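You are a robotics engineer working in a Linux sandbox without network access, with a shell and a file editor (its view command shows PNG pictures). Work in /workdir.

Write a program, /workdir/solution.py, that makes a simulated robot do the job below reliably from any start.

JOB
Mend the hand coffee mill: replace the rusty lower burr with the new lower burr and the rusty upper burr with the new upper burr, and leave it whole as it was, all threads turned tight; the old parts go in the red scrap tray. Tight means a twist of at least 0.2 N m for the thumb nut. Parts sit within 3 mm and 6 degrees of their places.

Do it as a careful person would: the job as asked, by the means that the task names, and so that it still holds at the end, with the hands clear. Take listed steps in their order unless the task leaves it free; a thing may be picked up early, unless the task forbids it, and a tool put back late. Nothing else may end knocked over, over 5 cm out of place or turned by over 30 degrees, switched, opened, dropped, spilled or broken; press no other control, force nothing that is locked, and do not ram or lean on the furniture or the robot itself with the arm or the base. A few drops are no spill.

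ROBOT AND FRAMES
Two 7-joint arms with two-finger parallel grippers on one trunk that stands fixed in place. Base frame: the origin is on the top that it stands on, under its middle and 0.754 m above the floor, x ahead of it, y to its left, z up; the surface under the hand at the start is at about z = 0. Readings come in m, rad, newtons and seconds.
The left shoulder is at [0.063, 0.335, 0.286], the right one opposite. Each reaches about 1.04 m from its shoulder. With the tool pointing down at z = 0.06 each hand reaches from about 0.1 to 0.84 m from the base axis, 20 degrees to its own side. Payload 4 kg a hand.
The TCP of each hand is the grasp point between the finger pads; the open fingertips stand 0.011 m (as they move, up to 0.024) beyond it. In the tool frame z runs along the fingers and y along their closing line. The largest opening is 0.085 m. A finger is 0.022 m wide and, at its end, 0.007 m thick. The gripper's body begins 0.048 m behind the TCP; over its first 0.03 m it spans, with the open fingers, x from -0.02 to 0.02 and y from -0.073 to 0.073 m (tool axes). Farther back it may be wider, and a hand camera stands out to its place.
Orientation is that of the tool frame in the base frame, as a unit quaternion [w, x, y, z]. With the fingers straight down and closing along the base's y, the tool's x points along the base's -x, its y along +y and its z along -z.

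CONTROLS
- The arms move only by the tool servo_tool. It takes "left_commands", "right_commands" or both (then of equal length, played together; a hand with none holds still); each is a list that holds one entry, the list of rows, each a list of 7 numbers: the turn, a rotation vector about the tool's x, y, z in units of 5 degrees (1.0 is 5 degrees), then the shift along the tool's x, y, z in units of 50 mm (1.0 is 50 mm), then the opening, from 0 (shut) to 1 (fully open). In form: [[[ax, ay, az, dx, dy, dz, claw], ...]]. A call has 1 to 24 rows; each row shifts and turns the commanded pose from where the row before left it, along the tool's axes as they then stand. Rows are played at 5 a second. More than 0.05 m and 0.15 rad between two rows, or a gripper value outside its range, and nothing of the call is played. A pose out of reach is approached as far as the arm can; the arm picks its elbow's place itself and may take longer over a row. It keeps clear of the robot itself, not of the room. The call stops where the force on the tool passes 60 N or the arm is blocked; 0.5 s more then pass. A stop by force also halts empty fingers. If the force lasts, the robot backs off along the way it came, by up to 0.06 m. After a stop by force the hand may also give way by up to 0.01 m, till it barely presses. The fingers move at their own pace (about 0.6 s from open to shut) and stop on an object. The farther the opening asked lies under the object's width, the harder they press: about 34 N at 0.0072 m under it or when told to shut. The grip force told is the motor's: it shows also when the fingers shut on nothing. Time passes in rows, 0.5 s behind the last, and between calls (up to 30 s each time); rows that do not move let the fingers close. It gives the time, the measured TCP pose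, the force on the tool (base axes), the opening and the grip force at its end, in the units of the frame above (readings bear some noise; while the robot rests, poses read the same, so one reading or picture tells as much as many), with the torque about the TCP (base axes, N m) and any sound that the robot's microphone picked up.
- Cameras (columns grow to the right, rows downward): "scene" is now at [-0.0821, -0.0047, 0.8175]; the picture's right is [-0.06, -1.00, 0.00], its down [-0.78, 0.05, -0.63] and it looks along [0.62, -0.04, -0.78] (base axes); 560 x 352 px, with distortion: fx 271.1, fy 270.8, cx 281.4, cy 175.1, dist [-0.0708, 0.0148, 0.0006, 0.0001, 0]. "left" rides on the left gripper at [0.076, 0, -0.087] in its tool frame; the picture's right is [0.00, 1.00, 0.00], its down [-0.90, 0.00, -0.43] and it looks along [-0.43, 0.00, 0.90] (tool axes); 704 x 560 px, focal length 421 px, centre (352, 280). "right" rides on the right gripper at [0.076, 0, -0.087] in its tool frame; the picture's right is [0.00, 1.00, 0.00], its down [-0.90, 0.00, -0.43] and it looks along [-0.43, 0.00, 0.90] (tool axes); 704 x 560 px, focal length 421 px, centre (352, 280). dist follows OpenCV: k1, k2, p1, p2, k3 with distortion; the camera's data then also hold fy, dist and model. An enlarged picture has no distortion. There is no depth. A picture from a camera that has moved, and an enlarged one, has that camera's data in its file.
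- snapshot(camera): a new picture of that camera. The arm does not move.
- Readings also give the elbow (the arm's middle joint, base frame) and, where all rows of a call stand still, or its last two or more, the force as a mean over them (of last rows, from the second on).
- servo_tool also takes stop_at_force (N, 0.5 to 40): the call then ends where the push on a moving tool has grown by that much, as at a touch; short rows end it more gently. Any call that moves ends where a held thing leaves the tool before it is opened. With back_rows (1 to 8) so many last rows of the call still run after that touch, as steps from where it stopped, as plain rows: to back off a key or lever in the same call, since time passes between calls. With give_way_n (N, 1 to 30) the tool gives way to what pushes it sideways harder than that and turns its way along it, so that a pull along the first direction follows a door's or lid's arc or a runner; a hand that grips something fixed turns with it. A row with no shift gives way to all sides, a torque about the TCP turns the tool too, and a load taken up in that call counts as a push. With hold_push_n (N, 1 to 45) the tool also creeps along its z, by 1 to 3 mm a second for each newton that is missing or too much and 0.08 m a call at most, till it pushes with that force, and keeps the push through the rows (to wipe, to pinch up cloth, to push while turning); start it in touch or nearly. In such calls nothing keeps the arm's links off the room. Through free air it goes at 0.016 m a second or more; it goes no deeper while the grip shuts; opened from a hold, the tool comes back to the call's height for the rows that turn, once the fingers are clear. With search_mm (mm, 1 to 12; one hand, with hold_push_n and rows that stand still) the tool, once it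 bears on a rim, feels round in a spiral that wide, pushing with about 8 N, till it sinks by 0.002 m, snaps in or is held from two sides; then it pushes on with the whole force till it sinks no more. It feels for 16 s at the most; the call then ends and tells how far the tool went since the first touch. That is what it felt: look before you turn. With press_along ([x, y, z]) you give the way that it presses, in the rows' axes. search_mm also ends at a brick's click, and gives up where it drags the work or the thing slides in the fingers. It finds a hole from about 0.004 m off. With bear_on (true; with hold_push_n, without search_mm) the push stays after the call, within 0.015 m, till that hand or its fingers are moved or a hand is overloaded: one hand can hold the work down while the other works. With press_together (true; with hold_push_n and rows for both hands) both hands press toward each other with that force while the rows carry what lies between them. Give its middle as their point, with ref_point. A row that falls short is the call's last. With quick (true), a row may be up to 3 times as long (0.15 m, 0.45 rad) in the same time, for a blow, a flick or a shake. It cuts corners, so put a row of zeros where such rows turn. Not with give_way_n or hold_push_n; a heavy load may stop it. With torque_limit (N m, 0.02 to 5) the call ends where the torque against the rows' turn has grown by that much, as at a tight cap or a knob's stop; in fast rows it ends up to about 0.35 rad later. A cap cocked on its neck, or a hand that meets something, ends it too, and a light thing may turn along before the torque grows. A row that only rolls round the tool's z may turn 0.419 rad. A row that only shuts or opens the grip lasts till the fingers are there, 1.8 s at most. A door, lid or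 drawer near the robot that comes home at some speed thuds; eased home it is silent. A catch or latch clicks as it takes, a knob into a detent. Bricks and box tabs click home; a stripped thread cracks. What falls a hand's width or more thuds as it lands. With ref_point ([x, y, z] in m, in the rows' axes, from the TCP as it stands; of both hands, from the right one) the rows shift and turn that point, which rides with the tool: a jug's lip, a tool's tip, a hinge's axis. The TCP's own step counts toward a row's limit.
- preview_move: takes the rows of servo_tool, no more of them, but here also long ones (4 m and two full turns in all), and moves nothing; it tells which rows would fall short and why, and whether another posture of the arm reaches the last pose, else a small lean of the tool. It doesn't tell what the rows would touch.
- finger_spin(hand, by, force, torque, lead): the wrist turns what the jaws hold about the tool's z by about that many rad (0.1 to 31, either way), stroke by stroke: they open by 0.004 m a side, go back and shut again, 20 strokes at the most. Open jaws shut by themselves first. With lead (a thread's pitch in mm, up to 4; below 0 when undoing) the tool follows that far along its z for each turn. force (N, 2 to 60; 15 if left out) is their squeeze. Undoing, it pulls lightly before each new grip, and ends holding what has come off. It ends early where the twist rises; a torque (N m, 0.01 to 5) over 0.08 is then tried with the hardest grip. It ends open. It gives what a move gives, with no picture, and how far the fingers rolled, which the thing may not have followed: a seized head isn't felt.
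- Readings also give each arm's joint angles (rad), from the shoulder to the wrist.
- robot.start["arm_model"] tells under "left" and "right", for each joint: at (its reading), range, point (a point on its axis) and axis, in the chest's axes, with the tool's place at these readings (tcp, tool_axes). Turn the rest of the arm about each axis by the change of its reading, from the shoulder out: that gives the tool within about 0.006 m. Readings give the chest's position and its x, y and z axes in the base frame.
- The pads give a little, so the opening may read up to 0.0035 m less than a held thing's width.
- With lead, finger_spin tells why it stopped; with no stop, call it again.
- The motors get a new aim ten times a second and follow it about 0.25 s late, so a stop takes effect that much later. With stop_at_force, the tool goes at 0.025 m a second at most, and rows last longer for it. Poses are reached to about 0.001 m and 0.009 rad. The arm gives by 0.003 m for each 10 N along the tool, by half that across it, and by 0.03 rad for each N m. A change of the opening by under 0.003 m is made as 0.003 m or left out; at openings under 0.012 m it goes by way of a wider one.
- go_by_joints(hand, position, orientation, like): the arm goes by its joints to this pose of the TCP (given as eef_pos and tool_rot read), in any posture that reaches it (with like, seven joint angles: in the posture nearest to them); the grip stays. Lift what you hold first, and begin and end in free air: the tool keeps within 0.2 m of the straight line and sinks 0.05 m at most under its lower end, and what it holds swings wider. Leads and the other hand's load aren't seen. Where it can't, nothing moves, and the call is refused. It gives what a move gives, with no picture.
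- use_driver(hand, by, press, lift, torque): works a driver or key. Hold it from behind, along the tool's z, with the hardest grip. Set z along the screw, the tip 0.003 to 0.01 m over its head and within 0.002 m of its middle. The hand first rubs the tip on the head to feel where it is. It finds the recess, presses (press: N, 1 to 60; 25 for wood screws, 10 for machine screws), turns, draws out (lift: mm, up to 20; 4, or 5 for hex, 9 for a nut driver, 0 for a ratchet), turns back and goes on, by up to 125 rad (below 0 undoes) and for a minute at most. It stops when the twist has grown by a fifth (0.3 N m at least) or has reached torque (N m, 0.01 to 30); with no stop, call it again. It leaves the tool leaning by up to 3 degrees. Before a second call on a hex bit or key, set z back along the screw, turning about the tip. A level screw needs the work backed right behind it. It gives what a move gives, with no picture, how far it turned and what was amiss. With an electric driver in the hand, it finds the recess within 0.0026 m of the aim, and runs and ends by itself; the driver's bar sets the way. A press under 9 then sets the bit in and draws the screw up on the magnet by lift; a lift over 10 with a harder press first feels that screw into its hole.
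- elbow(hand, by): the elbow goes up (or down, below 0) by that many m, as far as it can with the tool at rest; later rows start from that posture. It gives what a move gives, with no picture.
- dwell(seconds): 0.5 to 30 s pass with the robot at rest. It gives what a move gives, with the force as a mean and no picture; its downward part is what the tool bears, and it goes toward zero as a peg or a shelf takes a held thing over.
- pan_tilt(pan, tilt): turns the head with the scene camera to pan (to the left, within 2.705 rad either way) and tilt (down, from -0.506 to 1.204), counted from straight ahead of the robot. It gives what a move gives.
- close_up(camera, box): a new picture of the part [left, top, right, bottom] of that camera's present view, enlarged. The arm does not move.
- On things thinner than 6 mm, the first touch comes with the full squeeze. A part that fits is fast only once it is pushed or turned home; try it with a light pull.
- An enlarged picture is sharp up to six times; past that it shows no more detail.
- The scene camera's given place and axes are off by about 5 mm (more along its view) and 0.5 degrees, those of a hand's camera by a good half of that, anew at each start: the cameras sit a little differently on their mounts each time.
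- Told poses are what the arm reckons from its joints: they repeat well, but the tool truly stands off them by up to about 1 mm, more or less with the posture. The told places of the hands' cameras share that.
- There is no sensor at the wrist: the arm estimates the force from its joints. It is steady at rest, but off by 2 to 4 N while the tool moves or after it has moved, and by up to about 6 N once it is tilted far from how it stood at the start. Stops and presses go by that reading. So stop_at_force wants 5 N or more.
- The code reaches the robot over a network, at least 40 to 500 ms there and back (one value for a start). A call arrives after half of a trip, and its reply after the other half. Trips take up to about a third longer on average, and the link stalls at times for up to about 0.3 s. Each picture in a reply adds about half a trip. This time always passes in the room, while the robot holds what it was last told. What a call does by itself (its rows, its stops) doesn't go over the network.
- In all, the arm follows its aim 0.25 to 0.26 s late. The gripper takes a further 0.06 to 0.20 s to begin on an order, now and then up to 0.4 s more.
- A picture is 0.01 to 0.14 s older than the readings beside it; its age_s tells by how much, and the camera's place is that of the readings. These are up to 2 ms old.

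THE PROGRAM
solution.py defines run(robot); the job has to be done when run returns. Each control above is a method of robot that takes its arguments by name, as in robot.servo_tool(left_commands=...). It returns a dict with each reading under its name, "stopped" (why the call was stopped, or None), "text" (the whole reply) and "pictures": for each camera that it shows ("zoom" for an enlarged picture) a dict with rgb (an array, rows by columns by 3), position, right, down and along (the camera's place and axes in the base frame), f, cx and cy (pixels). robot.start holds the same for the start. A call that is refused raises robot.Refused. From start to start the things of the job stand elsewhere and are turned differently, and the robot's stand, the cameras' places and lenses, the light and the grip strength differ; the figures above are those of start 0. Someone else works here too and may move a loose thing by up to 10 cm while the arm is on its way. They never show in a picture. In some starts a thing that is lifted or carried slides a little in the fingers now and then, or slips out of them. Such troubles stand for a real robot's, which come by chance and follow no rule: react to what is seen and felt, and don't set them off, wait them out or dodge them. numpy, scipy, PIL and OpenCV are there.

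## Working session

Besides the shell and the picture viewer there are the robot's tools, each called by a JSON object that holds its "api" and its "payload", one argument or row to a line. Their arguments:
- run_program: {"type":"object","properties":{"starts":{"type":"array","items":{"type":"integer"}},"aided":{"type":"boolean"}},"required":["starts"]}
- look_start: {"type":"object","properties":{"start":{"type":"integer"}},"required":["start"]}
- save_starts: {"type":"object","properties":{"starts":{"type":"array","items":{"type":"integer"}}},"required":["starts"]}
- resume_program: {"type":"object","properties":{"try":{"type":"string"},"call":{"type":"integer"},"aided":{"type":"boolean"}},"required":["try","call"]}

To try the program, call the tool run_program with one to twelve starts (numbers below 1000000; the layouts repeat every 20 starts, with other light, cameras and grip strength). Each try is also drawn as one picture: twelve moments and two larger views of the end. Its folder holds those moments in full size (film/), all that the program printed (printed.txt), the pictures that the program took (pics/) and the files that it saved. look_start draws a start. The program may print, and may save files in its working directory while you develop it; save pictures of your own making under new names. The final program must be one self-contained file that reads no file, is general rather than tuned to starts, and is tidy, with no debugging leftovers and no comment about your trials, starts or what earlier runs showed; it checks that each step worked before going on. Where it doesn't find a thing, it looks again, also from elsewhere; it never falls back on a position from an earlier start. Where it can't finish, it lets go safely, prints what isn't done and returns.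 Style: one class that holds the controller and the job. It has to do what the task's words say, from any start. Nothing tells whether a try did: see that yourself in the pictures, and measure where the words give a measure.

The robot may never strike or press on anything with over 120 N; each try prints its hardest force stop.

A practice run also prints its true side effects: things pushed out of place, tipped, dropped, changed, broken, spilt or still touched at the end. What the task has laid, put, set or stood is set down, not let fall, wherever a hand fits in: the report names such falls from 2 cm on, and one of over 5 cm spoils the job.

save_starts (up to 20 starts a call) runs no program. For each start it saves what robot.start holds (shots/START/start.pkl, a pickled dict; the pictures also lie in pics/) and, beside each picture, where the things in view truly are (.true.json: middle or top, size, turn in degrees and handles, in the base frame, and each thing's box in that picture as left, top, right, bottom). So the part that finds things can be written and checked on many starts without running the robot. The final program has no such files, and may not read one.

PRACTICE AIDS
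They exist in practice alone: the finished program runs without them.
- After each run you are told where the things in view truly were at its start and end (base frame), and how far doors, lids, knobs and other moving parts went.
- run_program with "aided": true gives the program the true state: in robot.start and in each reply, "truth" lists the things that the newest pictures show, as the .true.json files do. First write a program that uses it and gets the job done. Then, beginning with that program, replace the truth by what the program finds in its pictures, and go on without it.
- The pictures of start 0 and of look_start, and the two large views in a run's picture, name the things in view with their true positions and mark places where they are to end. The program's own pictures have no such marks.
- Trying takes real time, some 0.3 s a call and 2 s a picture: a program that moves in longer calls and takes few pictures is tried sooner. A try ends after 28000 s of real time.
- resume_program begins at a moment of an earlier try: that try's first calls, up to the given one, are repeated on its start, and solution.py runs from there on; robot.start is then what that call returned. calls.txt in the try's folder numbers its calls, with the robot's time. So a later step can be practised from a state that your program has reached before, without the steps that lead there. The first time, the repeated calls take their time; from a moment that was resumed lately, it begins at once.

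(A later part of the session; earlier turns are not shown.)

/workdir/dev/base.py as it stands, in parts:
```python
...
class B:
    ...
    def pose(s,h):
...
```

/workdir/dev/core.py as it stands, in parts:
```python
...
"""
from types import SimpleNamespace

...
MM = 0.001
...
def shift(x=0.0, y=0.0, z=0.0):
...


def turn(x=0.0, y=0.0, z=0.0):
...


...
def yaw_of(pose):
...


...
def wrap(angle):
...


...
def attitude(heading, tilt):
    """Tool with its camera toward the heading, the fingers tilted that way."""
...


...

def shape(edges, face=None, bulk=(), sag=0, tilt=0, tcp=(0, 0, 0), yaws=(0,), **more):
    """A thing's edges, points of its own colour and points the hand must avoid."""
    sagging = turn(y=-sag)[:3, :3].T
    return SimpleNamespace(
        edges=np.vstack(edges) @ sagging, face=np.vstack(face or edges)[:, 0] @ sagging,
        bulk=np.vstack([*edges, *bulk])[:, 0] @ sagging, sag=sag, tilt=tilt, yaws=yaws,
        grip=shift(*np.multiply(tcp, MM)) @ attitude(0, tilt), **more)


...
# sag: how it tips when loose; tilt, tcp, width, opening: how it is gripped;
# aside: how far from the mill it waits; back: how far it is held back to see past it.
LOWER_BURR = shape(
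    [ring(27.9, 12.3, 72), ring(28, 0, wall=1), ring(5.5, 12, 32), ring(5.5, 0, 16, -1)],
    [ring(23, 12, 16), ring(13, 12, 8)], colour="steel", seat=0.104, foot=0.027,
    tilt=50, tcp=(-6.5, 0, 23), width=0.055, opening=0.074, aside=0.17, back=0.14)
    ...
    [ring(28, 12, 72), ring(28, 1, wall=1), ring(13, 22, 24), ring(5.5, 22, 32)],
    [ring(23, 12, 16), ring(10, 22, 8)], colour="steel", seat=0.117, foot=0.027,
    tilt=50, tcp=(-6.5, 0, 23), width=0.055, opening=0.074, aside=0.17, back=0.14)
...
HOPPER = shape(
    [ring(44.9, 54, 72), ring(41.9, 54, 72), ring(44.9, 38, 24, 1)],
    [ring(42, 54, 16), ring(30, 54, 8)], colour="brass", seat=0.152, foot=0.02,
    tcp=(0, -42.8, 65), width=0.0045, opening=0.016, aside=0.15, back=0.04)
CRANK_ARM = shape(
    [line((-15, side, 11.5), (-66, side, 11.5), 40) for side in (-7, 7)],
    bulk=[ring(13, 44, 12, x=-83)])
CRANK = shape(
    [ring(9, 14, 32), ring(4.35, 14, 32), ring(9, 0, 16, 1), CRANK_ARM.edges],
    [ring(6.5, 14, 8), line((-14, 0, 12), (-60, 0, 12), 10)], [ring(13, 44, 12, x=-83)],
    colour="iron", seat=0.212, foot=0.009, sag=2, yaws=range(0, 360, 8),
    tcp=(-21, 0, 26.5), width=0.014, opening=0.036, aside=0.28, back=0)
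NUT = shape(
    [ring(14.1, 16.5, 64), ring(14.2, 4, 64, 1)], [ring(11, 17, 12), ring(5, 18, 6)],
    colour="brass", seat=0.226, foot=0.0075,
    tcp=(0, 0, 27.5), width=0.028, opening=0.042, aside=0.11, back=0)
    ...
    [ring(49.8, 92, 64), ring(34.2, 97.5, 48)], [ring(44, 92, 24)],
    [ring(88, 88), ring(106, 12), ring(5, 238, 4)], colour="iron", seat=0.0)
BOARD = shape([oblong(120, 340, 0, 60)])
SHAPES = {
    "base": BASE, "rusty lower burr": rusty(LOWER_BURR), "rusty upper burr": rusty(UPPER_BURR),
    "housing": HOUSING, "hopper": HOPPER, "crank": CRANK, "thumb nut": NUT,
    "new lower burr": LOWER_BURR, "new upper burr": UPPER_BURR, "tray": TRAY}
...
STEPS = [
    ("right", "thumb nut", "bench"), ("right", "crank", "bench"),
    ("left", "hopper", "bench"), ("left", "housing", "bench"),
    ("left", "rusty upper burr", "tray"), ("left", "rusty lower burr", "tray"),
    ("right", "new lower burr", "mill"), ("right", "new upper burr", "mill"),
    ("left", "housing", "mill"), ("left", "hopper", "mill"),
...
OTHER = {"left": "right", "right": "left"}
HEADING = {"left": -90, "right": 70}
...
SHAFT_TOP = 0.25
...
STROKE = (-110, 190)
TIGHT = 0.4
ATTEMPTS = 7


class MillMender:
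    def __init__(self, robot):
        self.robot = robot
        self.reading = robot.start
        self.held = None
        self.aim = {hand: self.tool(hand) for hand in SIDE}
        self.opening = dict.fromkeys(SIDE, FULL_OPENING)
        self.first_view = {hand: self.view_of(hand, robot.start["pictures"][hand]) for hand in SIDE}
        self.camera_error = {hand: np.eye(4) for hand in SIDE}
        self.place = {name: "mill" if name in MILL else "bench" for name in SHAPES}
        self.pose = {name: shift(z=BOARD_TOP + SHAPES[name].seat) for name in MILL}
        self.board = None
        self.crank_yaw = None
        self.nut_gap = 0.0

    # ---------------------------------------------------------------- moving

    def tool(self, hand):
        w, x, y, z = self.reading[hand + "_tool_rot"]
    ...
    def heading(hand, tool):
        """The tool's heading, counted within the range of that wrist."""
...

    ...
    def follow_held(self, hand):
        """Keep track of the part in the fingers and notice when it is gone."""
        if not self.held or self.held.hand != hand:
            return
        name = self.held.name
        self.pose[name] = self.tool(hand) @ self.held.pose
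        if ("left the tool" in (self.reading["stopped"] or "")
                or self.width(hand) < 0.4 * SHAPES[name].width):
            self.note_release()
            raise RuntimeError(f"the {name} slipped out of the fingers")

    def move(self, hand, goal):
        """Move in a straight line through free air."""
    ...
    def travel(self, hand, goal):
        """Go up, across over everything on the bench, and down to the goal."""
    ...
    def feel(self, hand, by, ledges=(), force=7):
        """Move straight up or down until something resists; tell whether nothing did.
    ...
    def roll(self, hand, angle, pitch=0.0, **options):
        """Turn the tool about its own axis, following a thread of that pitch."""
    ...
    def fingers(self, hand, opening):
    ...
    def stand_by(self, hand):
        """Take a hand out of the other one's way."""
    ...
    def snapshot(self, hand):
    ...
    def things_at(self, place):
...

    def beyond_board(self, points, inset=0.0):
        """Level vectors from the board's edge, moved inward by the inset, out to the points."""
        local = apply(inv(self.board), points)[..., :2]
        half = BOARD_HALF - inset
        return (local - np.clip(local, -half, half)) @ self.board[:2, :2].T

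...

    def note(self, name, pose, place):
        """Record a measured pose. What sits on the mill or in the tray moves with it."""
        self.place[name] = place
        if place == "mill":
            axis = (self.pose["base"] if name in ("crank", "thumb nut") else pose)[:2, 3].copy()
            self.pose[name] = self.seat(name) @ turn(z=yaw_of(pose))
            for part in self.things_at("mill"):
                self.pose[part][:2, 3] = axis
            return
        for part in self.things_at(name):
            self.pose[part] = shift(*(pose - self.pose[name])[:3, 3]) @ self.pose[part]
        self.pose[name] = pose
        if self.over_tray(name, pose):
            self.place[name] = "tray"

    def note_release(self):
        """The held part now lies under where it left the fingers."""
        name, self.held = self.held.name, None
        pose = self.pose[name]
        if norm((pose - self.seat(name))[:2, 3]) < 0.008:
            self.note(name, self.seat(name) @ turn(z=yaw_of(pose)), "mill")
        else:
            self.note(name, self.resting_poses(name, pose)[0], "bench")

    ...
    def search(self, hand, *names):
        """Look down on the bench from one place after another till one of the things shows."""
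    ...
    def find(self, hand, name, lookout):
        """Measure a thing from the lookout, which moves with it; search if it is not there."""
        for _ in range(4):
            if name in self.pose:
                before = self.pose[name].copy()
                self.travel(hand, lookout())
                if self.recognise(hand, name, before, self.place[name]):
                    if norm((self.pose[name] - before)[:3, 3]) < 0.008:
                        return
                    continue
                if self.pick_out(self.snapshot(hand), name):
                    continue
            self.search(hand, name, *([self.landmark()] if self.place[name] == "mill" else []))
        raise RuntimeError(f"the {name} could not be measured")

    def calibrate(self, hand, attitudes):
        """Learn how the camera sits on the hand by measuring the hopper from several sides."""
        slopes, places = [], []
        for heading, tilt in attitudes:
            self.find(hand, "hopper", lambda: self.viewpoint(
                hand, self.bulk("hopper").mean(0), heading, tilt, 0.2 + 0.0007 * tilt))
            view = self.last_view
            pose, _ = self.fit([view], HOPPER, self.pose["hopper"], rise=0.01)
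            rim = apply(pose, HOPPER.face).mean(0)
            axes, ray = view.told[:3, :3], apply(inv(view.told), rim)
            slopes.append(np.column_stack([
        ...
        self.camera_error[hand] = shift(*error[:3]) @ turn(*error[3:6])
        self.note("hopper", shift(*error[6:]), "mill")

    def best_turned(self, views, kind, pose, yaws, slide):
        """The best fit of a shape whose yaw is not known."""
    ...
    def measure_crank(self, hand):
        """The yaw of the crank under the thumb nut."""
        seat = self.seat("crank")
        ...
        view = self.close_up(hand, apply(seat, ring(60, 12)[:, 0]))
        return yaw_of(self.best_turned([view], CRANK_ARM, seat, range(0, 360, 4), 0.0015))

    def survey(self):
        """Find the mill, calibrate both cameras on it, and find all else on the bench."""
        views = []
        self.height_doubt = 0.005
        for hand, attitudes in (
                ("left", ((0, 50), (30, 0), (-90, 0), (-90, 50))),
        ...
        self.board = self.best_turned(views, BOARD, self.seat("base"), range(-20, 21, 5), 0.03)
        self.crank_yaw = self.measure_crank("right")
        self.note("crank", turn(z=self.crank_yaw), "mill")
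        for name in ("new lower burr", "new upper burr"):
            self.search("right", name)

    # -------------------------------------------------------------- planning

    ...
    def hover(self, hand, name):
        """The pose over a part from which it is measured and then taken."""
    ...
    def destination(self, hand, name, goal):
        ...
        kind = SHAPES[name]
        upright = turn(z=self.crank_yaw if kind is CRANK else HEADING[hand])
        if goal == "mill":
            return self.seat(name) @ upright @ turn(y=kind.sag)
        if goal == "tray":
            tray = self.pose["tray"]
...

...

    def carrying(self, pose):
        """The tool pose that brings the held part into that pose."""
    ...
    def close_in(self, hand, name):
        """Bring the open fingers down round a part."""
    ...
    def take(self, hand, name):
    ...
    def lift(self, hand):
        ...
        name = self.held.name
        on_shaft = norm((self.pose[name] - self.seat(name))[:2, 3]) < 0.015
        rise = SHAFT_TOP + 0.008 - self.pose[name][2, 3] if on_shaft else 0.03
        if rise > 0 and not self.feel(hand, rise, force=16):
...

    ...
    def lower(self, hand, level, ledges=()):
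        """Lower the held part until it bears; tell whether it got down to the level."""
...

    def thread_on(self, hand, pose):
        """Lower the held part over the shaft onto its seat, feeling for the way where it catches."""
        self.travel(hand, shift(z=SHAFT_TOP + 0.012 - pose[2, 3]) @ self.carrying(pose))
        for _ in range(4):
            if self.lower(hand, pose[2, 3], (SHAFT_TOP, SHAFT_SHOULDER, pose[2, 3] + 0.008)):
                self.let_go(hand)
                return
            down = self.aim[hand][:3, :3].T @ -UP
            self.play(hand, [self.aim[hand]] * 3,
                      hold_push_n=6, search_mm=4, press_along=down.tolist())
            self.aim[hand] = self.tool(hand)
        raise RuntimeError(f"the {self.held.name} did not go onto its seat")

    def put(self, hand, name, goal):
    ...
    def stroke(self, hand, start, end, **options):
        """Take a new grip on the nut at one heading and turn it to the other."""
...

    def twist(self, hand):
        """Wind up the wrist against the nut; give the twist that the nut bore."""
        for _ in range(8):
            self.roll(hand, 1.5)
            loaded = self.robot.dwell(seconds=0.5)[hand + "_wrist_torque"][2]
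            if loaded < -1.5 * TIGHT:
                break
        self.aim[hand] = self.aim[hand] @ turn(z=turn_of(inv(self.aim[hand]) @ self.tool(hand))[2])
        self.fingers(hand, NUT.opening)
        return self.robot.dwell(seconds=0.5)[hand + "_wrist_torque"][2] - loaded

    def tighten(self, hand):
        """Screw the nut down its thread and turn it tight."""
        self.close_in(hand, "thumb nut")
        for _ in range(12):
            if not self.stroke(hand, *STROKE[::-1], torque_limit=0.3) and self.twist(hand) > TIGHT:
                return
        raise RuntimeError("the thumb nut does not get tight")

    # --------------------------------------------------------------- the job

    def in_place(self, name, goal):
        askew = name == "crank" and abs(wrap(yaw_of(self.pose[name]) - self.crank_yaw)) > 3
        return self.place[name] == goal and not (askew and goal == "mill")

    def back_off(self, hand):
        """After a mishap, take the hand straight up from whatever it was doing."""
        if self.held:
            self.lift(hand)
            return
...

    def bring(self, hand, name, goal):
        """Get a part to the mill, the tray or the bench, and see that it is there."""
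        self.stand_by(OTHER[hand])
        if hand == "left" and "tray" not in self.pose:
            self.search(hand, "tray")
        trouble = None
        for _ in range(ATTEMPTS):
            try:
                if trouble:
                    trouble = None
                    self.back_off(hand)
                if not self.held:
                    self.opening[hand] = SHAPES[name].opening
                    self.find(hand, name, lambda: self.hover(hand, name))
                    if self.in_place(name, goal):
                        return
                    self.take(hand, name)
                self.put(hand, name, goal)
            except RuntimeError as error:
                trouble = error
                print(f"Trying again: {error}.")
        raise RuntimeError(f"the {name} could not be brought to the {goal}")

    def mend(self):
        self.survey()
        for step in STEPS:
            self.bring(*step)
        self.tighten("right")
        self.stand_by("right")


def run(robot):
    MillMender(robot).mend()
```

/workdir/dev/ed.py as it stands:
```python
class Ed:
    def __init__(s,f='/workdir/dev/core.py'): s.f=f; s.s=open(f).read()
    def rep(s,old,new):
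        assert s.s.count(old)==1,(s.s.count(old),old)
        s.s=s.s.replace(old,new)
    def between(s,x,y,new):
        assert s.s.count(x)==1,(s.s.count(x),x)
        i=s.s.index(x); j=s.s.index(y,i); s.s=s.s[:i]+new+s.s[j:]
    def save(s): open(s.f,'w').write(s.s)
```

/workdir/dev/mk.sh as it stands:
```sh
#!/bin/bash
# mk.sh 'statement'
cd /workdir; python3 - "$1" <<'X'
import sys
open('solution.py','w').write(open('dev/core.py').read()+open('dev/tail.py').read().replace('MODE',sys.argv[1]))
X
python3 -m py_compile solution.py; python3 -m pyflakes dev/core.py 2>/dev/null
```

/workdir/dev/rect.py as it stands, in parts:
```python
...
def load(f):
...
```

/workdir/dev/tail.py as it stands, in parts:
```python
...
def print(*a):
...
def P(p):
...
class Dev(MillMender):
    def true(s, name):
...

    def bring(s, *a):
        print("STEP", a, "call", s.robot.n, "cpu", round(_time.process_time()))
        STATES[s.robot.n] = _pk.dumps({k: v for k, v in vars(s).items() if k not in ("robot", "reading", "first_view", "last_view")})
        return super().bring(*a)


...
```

```bash
cd /workdir/dev && cp core.py core_012.py && python3 - <<'X'
from ed import Ed
e=Ed()
e.rep('''# aside: how far from the mill it waits; back: how far it is held back to see past it.
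''','''# aside: how far from the mill it waits; back: how far it is held back to see past it;
# snug: how much its measured place tells about the shaft's.
''')
e.rep('''def shape(edges, face=None, bulk=(), sag=0, tilt=0, tcp=(0, 0, 0), yaws=(0,), **more):''',
      '''def shape(edges, face=None, bulk=(), sag=0, tilt=0, tcp=(0, 0, 0), yaws=(0,), snug=0, **more):''')
e.rep('''        grip=shift(*np.multiply(tcp, MM)) @ attitude(0, tilt), **more)''','''        grip=shift(*np.multiply(tcp, MM)) @ attitude(0, tilt), snug=snug, **more)''')
e.rep('''colour="steel", seat=0.104, foot=0.027,''','''colour="steel", seat=0.104, foot=0.027, snug=0.4,''')
e.rep('''colour="steel", seat=0.117, foot=0.027,''','''colour="steel", seat=0.117, foot=0.027, snug=0.4,''')
e.rep('''seat=0.212, foot=0.009, sag=2,''','''seat=0.212, foot=0.009, snug=0.8, sag=2,''')
e.rep('''seat=0.226, foot=0.0075,''','''seat=0.226, foot=0.0075, snug=0.8,''')
e.rep('''colour="iron", seat=0.0)''','''colour="iron", seat=0.0, snug=0.2)''')
e.rep('''TIGHT = 0.4
ATTEMPTS = 7
''','''TWIST_WANTED = 0.4
TWIST_NEEDED = 0.27
PLACE_TOLERANCE = 0.003
YAW_TOLERANCE = 6.0
ATTEMPTS = 8
''')
e.rep('''        self.crank_yaw = None
        self.nut_gap = 0.0
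''','''        self.crank_yaw = None
        self.crank_drag = -2.0
        self.nut_gap = 0.0
        self.height_doubt = 0.005
        self.last_view = None
''')
e.between('''    def note(self, name, pose, place):''','''        for part in self.things_at(name):''','''    def note_axis(self, axis, trust=1.0):
        """Move the mill, with all that sits on it, toward a measured place of its shaft."""
        by = trust * (axis - self.pose["base"][:2, 3])
        for part in self.things_at("mill"):
            self.pose[part] = shift(*by) @ self.pose[part]

    def note(self, name, pose, place):
        """Record a measured pose. What sits on the mill or in the tray moves with it."""
        self.place[name] = place
        if place == "mill":
            moved = self.off_axis(pose) > 0.004
            self.note_axis(pose[:2, 3], 1.0 if moved else SHAPES[name].snug)
            if name != "base":
                self.pose[name] = shift(*pose[:2, 3], self.seat(name)[2, 3]) @ turn(z=yaw_of(pose))
            return
''')
e.rep('''    def beyond_board(self''','''    def off_axis(self, pose):
        return norm((pose - self.pose["base"])[:2, 3])

    def beyond_board(self''')
e.rep('''        if norm((pose - self.seat(name))[:2, 3]) < 0.008:''','''        if self.off_axis(pose) < 0.008:''')
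e.rep('''        on_shaft = norm((self.pose[name] - self.seat(name))[:2, 3]) < 0.015
''','''        on_shaft = self.off_axis(self.pose[name]) < 0.015
''')
e.rep('''        self.note("hopper", shift(*error[6:]), "mill")
''','''        self.note_axis(error[6:])
        self.pose["hopper"] = self.seat("hopper")
''')
e.rep('''        views = []
        self.height_doubt = 0.005
''','''        views = []
''')
e.rep('''        self.note("crank", turn(z=self.crank_yaw), "mill")
''','''        self.pose["crank"] = self.seat("crank") @ turn(z=self.crank_yaw)
''')
e.rep('''        upright = turn(z=self.crank_yaw if kind is CRANK else HEADING[hand])
        if goal == "mill":
            return self.seat(name) @ upright @ turn(y=kind.sag)
''','''        upright = turn(z=self.crank_yaw - self.crank_drag if kind is CRANK else HEADING[hand])
        if goal == "mill":
            seat = self.seat(name)
            if kind is HOPPER:
                seat[:2, 3] = (seat + self.pose["housing"])[:2, 3] / 2
            return seat @ upright @ turn(y=kind.sag)
''')
e.between('''    def thread_on(self, hand, pose):''','''        for _ in range(4):
            if self.lower(''','''    def thread_on(self, hand, pose):
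        """Lower the held part over the shaft onto its seat, feeling for the way where it catches.

        Just before the fit gets close, the arm's sideways error is made up for.
        """
        name = self.held.name
        self.travel(hand, shift(z=SHAFT_TOP + 0.014 - pose[2, 3]) @ self.carrying(pose))
        entry = SHAFT_TOP + 0.005 if SHAPES[name].snug else pose[2, 3] + 0.014
        if self.feel(hand, entry - self.pose[name][2, 3]):
            self.move(hand, shift(*(pose - self.pose[name])[:2, 3], -0.001) @ self.aim[hand])
''')
e.rep('''        raise RuntimeError(f"the {self.held.name} did not go onto its seat")''','''        raise RuntimeError(f"the {name} did not go onto its seat")''')
e.between('''    def twist(self, hand):''','''    def back_off(self, hand):''','''    def twist(self, hand):
        """Turn the nut on in small steps and let go; give the twist that it bore."""
        borne = []
        while len(borne) < 14 and np.mean([0, 0, *borne][-3:]) < TWIST_WANTED:
            self.roll(hand, 3)
            borne.append(self.reading[hand + "_wrist_torque"][2])
        self.fingers(hand, NUT.opening)
        return np.mean(borne[-3:]) - self.reading[hand + "_wrist_torque"][2]

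    def tighten(self, hand):
        """Screw the nut down its thread and turn it tight."""
        self.opening[hand] = NUT.opening
        self.find(hand, "thumb nut", lambda: self.hover(hand, "thumb nut"))
        self.close_in(hand, "thumb nut")
        for _ in range(10):
            stopped = not self.stroke(hand, *STROKE[::-1], torque_limit=0.3)
            if (stopped or not self.nut_gap) and self.twist(hand) > TWIST_NEEDED:
                return True
        raise RuntimeError("the thumb nut does not get tight")

    # --------------------------------------------------------------- the job

    def misfit(self, name):
        """How far a part on the mill is from its place, as a share of what is allowed."""
        askew = wrap(yaw_of(self.pose[name]) + self.crank_drag - self.crank_yaw)
        return max(self.off_axis(self.pose[name]) / PLACE_TOLERANCE,
                   abs(askew) / YAW_TOLERANCE if name == "crank" else 0)

''')
e.s=e.s[:e.s.index('    def bring(self')]+'''    def bring(self, hand, name, goal):
        """Tell whether a part is seen on the mill, in the tray or on the bench; else take it there."""
        if not self.held:
            self.stand_by(OTHER[hand])
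            if hand == "left" and "tray" not in self.pose:
                self.search(hand, "tray")
            self.opening[hand] = SHAPES[name].opening
            self.find(hand, name, lambda: self.hover(hand, name))
            strictness = min(0.9, 0.35 + 0.15 * self.attempt)
            if self.place[name] == goal and (goal != "mill" or self.misfit(name) < strictness):
                return True
            self.take(hand, name)
        self.put(hand, name, goal)
        return False

    def persist(self, action, *details):
        """Repeat an action until it tells that it is done, backing off after each mishap."""
        mishap = False
        for self.attempt in range(ATTEMPTS):
            try:
                if mishap:
                    mishap = False
                    self.back_off(self.busy)
                if action(*details):
                    return
            except (RuntimeError, self.robot.Refused) as error:
                mishap = True
                print(f"Trying again: {error}.")
        raise RuntimeError("no attempt succeeded")

    def fasten(self, hand):
        """Tighten the nut; tell whether the crank still points as it did, else set it anew."""
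        self.tighten(hand)
        askew = wrap(self.measure_crank(hand) - self.crank_yaw)
        if abs(askew) < 0.8 * YAW_TOLERANCE:
            return True
        self.crank_drag += askew
        for step in (STEPS[0], *STEPS[-2:]):
            self.persist(self.bring, *step)
        return False

    def withdraw(self):
        """Put down what is still held and take the hands clear."""
        if self.held:
            self.put(self.held.hand, self.held.name, "bench")
        for hand in (self.busy, OTHER[self.busy]):
            self.stand_by(hand)
        return True

    def mend(self):
        plan = [("find the mill and the new burrs", self.survey),
                *((f"bring the {s[1]} to the {s[2]}", self.bring, *s) for s in STEPS),
                ("tighten the thumb nut", self.fasten, "right"),
                ("take the hands clear", self.withdraw)]
        try:
            while plan:
                self.persist(*plan[0][1:])
                del plan[0]
            print("The mill is mended and the rusty burrs are in the tray.")
        except RuntimeError:
            print("Not done:", "; ".join(step[0] for step in plan) + ".")
            with suppress(RuntimeError, self.robot.Refused):
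                self.back_off(self.busy)
            with suppress(RuntimeError):
                self.persist(self.withdraw)


def run(robot):
    MillMender(robot).mend()
'''
e.rep('''from types import''','''from contextlib import suppress
from types import''')
e.rep('''        self.held = None
        self.aim =''','''        self.held = None
        self.busy = "right"
        self.attempt = 0
        self.aim =''')
e.rep('''        """Keep track of the part in the fingers and notice when it is gone."""
''','''        """Keep track of the part in the fingers and notice when it is gone."""
        self.busy = hand
''')
e.rep('''            self.search("right", name)
''','''            self.search("right", name)
        return True
''')
e.rep('''        self.crank_yaw = self.measure_crank("right")
        self.pose["crank"] = self.seat("crank") @ turn(z=self.crank_yaw)
''','''        self.crank_yaw = self.measure_crank("right")
''')
e.rep('''        return yaw_of(self.best_turned([view], CRANK_ARM, seat, range(0, 360, 4), 0.0015))
''','''        yaw = yaw_of(self.best_turned([view], CRANK_ARM, seat, range(0, 360, 4), 0.0015))
        self.pose["crank"] = seat @ turn(z=yaw)
        return yaw
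''')
e.save()
t=Ed('/workdir/dev/tail.py')
t.rep('''    def bring(s, *a):
        print("STEP", a, "call", s.robot.n, "cpu", round(_time.process_time()))
''','''    def twist(s, hand):
        r = super().twist(hand)
        if "truth" in s.robot.start:
            s.snapshot(hand)
        print("TWIST", round(r, 2), "gap", round(s.nut_gap * 1000, 2), s.true("thumb nut"), s.true("crank"))
        return r

    def misfit(s, name):
        r = super().misfit(name)
        print(" MISFIT", name, round(r, 2), "axis", P(s.pose["base"]))
        return r

    def persist(s, action, *a):
        print("STEP", action.__name__, a, "call", s.robot.n, "cpu", round(_time.process_time()))
''')
t.rep('''return super().bring(*a)''','''return super().persist(action, *a)''')
t.save()
X
./mk.sh 'm.mend()'; grep -n "STROKE" core.py; grep -h "stroke.roll" ../runs/012_start{0,1}/log.txt | grep -E "h-1(09|10)|h1(89|90)" | sed -E 's/.*(h-?[0-9.]+) e.* j (\[[^]]*\]).*/\1 \2/' | sort | uniq -c | head -20; python3 -c "
import pickle;s=pickle.load(open('/workdir/shots/0/start.pkl','rb'));print([j['range'] for j in s['arm_model']['right']['joints']])"
```

```text
170:STROKE = (-110, 190)
931:            self.stroke(hand, *STROKE)
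954:            stopped = not self.stroke(hand, *STROKE[::-1], torque_limit=0.3)
      1 h-109.7 [ 1.1  0.8  1.1  1.1 -0.7  1.6 -2.1]
      1 h-109.8 [ 1.   0.8  1.1  1.  -0.7  1.6 -2. ]
      1 h-109.9 [ 1.1  0.8  1.1  1.1 -0.7  1.6 -2.1]
      2 h-110.0 [ 1.   0.8  1.   1.  -0.7  1.6 -2.1]
      1 h-110.0 [ 1.   0.8  1.1  1.  -0.7  1.6 -2. ]
      1 h-110.0 [ 1.1  0.8  1.   1.1 -0.7  1.6 -2.2]
      1 h-110.1 [ 1.   0.8  1.1  1.  -0.7  1.6 -2. ]
      1 h-110.2 [ 1.   0.8  1.1  1.  -0.8  1.6 -2. ]
      1 h-110.2 [ 1.   0.9  1.1  1.  -0.8  1.6 -2. ]
      1 h-110.2 [ 1.1  0.8  1.   1.1 -0.7  1.6 -2.2]
      1 h-110.2 [ 1.1  0.8  1.1  1.1 -0.7  1.6 -2.2]
      1 h-110.2 [ 1.2  0.8  1.2  1.1 -0.8  1.6 -2.1]
      1 h-110.2 [ 1.2  0.9  1.2  1.1 -0.8  1.6 -2.1]
      2 h-110.4 [ 1.   0.8  1.1  1.  -0.7  1.6 -2.1]
      1 h-110.4 [ 1.1  0.8  1.   1.1 -0.7  1.6 -2.2]
      1 h-110.4 [ 1.1  0.8  1.1  1.1 -0.7  1.6 -2.1]
      1 h189.1 [ 0.2  0.9 -1.2  1.   0.8  1.6  2.1]
      2 h189.2 [ 0.1  0.9 -1.1  1.   0.8  1.6  2.3]
      1 h189.2 [ 0.2  0.9 -1.2  1.   0.8  1.6  2.2]
      1 h189.3 [ 0.1  0.9 -1.1  1.   0.8  1.6  2.3]Traceback (most recent call last):
  File "<string>", line 2, in <module>
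    import pickle;s=pickle.load(open('/workdir/shots/0/start.pkl','rb'));print([j['range'] for j in s['arm_model']['right']['joints']])
                                                                                                    ~~~~~~~~~~~~~~~~~~~~~~~^^^^^^^^^^
KeyError: 'joints'
```

```bash
cd /workdir/dev && python3 - <<'X'
from ed import Ed
e=Ed()
e.rep('''        borne = []
        while len(borne) < 14''','''        heading = max(self.heading(hand, self.aim[hand]), STROKE[0] + 45)
        self.stroke(hand, heading, heading - 3)
        borne = []
        while len(borne) < 14''')
e.rep('''        self.opening[hand] = NUT.opening
        self.find(hand, "thumb nut", lambda: self.hover(hand, "thumb nut"))
''','')
e.rep('''> TWIST_NEEDED:
                return True
''','''> TWIST_NEEDED:
                return
''')
e.rep('''from contextlib import suppress
''','')
e.rep('''        self.attempt = 0
''','''        self.attempt = 0
        self.mishap = False
''')
e.rep('''    def misfit(self, name):
        """How far a part on the mill is from its place, as a share of what is allowed."""
        askew = wrap(yaw_of(self.pose[name]) + self.crank_drag - self.crank_yaw)
        return max(self.off_axis(self.pose[name]) / PLACE_TOLERANCE,
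                   abs(askew) / YAW_TOLERANCE if name == "crank" else 0)
''','''    def crank_askew(self):
        return wrap(yaw_of(self.pose["crank"]) - self.crank_yaw)

    def misfit(self, name):
        """How far a part on the mill is from where it should be put, as a share of the tolerance."""
        askew = self.crank_askew() + self.crank_drag if name == "crank" else 0
        return max(self.off_axis(self.pose[name]) / PLACE_TOLERANCE, abs(askew) / YAW_TOLERANCE)
''')
e.s=e.s[:e.s.index('    def persist(self')]+'''    def fasten(self, hand):
        """Tighten the thumb nut, and see how far that has dragged the crank along."""
        if not self.bring(hand, "thumb nut", "mill"):
            return False
        self.tighten(hand)
        self.measure_crank(hand)
        return True

    def withdraw(self):
        """Put down what is still held and take the hands clear."""
        if self.held:
            self.put(self.held.hand, self.held.name, "bench")
        for hand in (self.busy, OTHER[self.busy]):
            self.stand_by(hand)
        return True

    def persist(self, action, *details):
        """Repeat an action until it tells that it is done, backing off after each mishap."""
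        for self.attempt in range(ATTEMPTS):
            try:
                if self.mishap:
                    self.mishap = False
                    self.back_off(self.busy)
                if action(*details):
                    return True
            except (RuntimeError, self.robot.Refused) as error:
                self.mishap = True
                print(f"Mishap: {error}.")
        return False

    def mend(self):
        moves = [(f"bring the {name} to the {goal}", self.bring, hand, name, goal)
                 for hand, name, goal in STEPS]
        fastening = ("tighten the thumb nut", self.fasten, "right")
        plan = [("find the mill and the new burrs", self.survey), *moves, fastening]
        resets = 0
        while plan and resets < 3 and self.persist(*plan[0][1:]):
            del plan[0]
            if not plan and abs(self.crank_askew()) > 0.8 * YAW_TOLERANCE:
                self.crank_drag += self.crank_askew()
                plan, resets = [moves[0], *moves[-2:], fastening], resets + 1
        undone = [step[0] for step in plan]
        if not self.persist(self.withdraw):
            undone.append("take the hands clear")
        print(f"Not done: {'; '.join(undone)}." if undone else "The mill is mended.")


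def run(robot):
    MillMender(robot).mend()
'''
e.save()
X
./mk.sh 'm.mend()'
```

```text
(no output)
```

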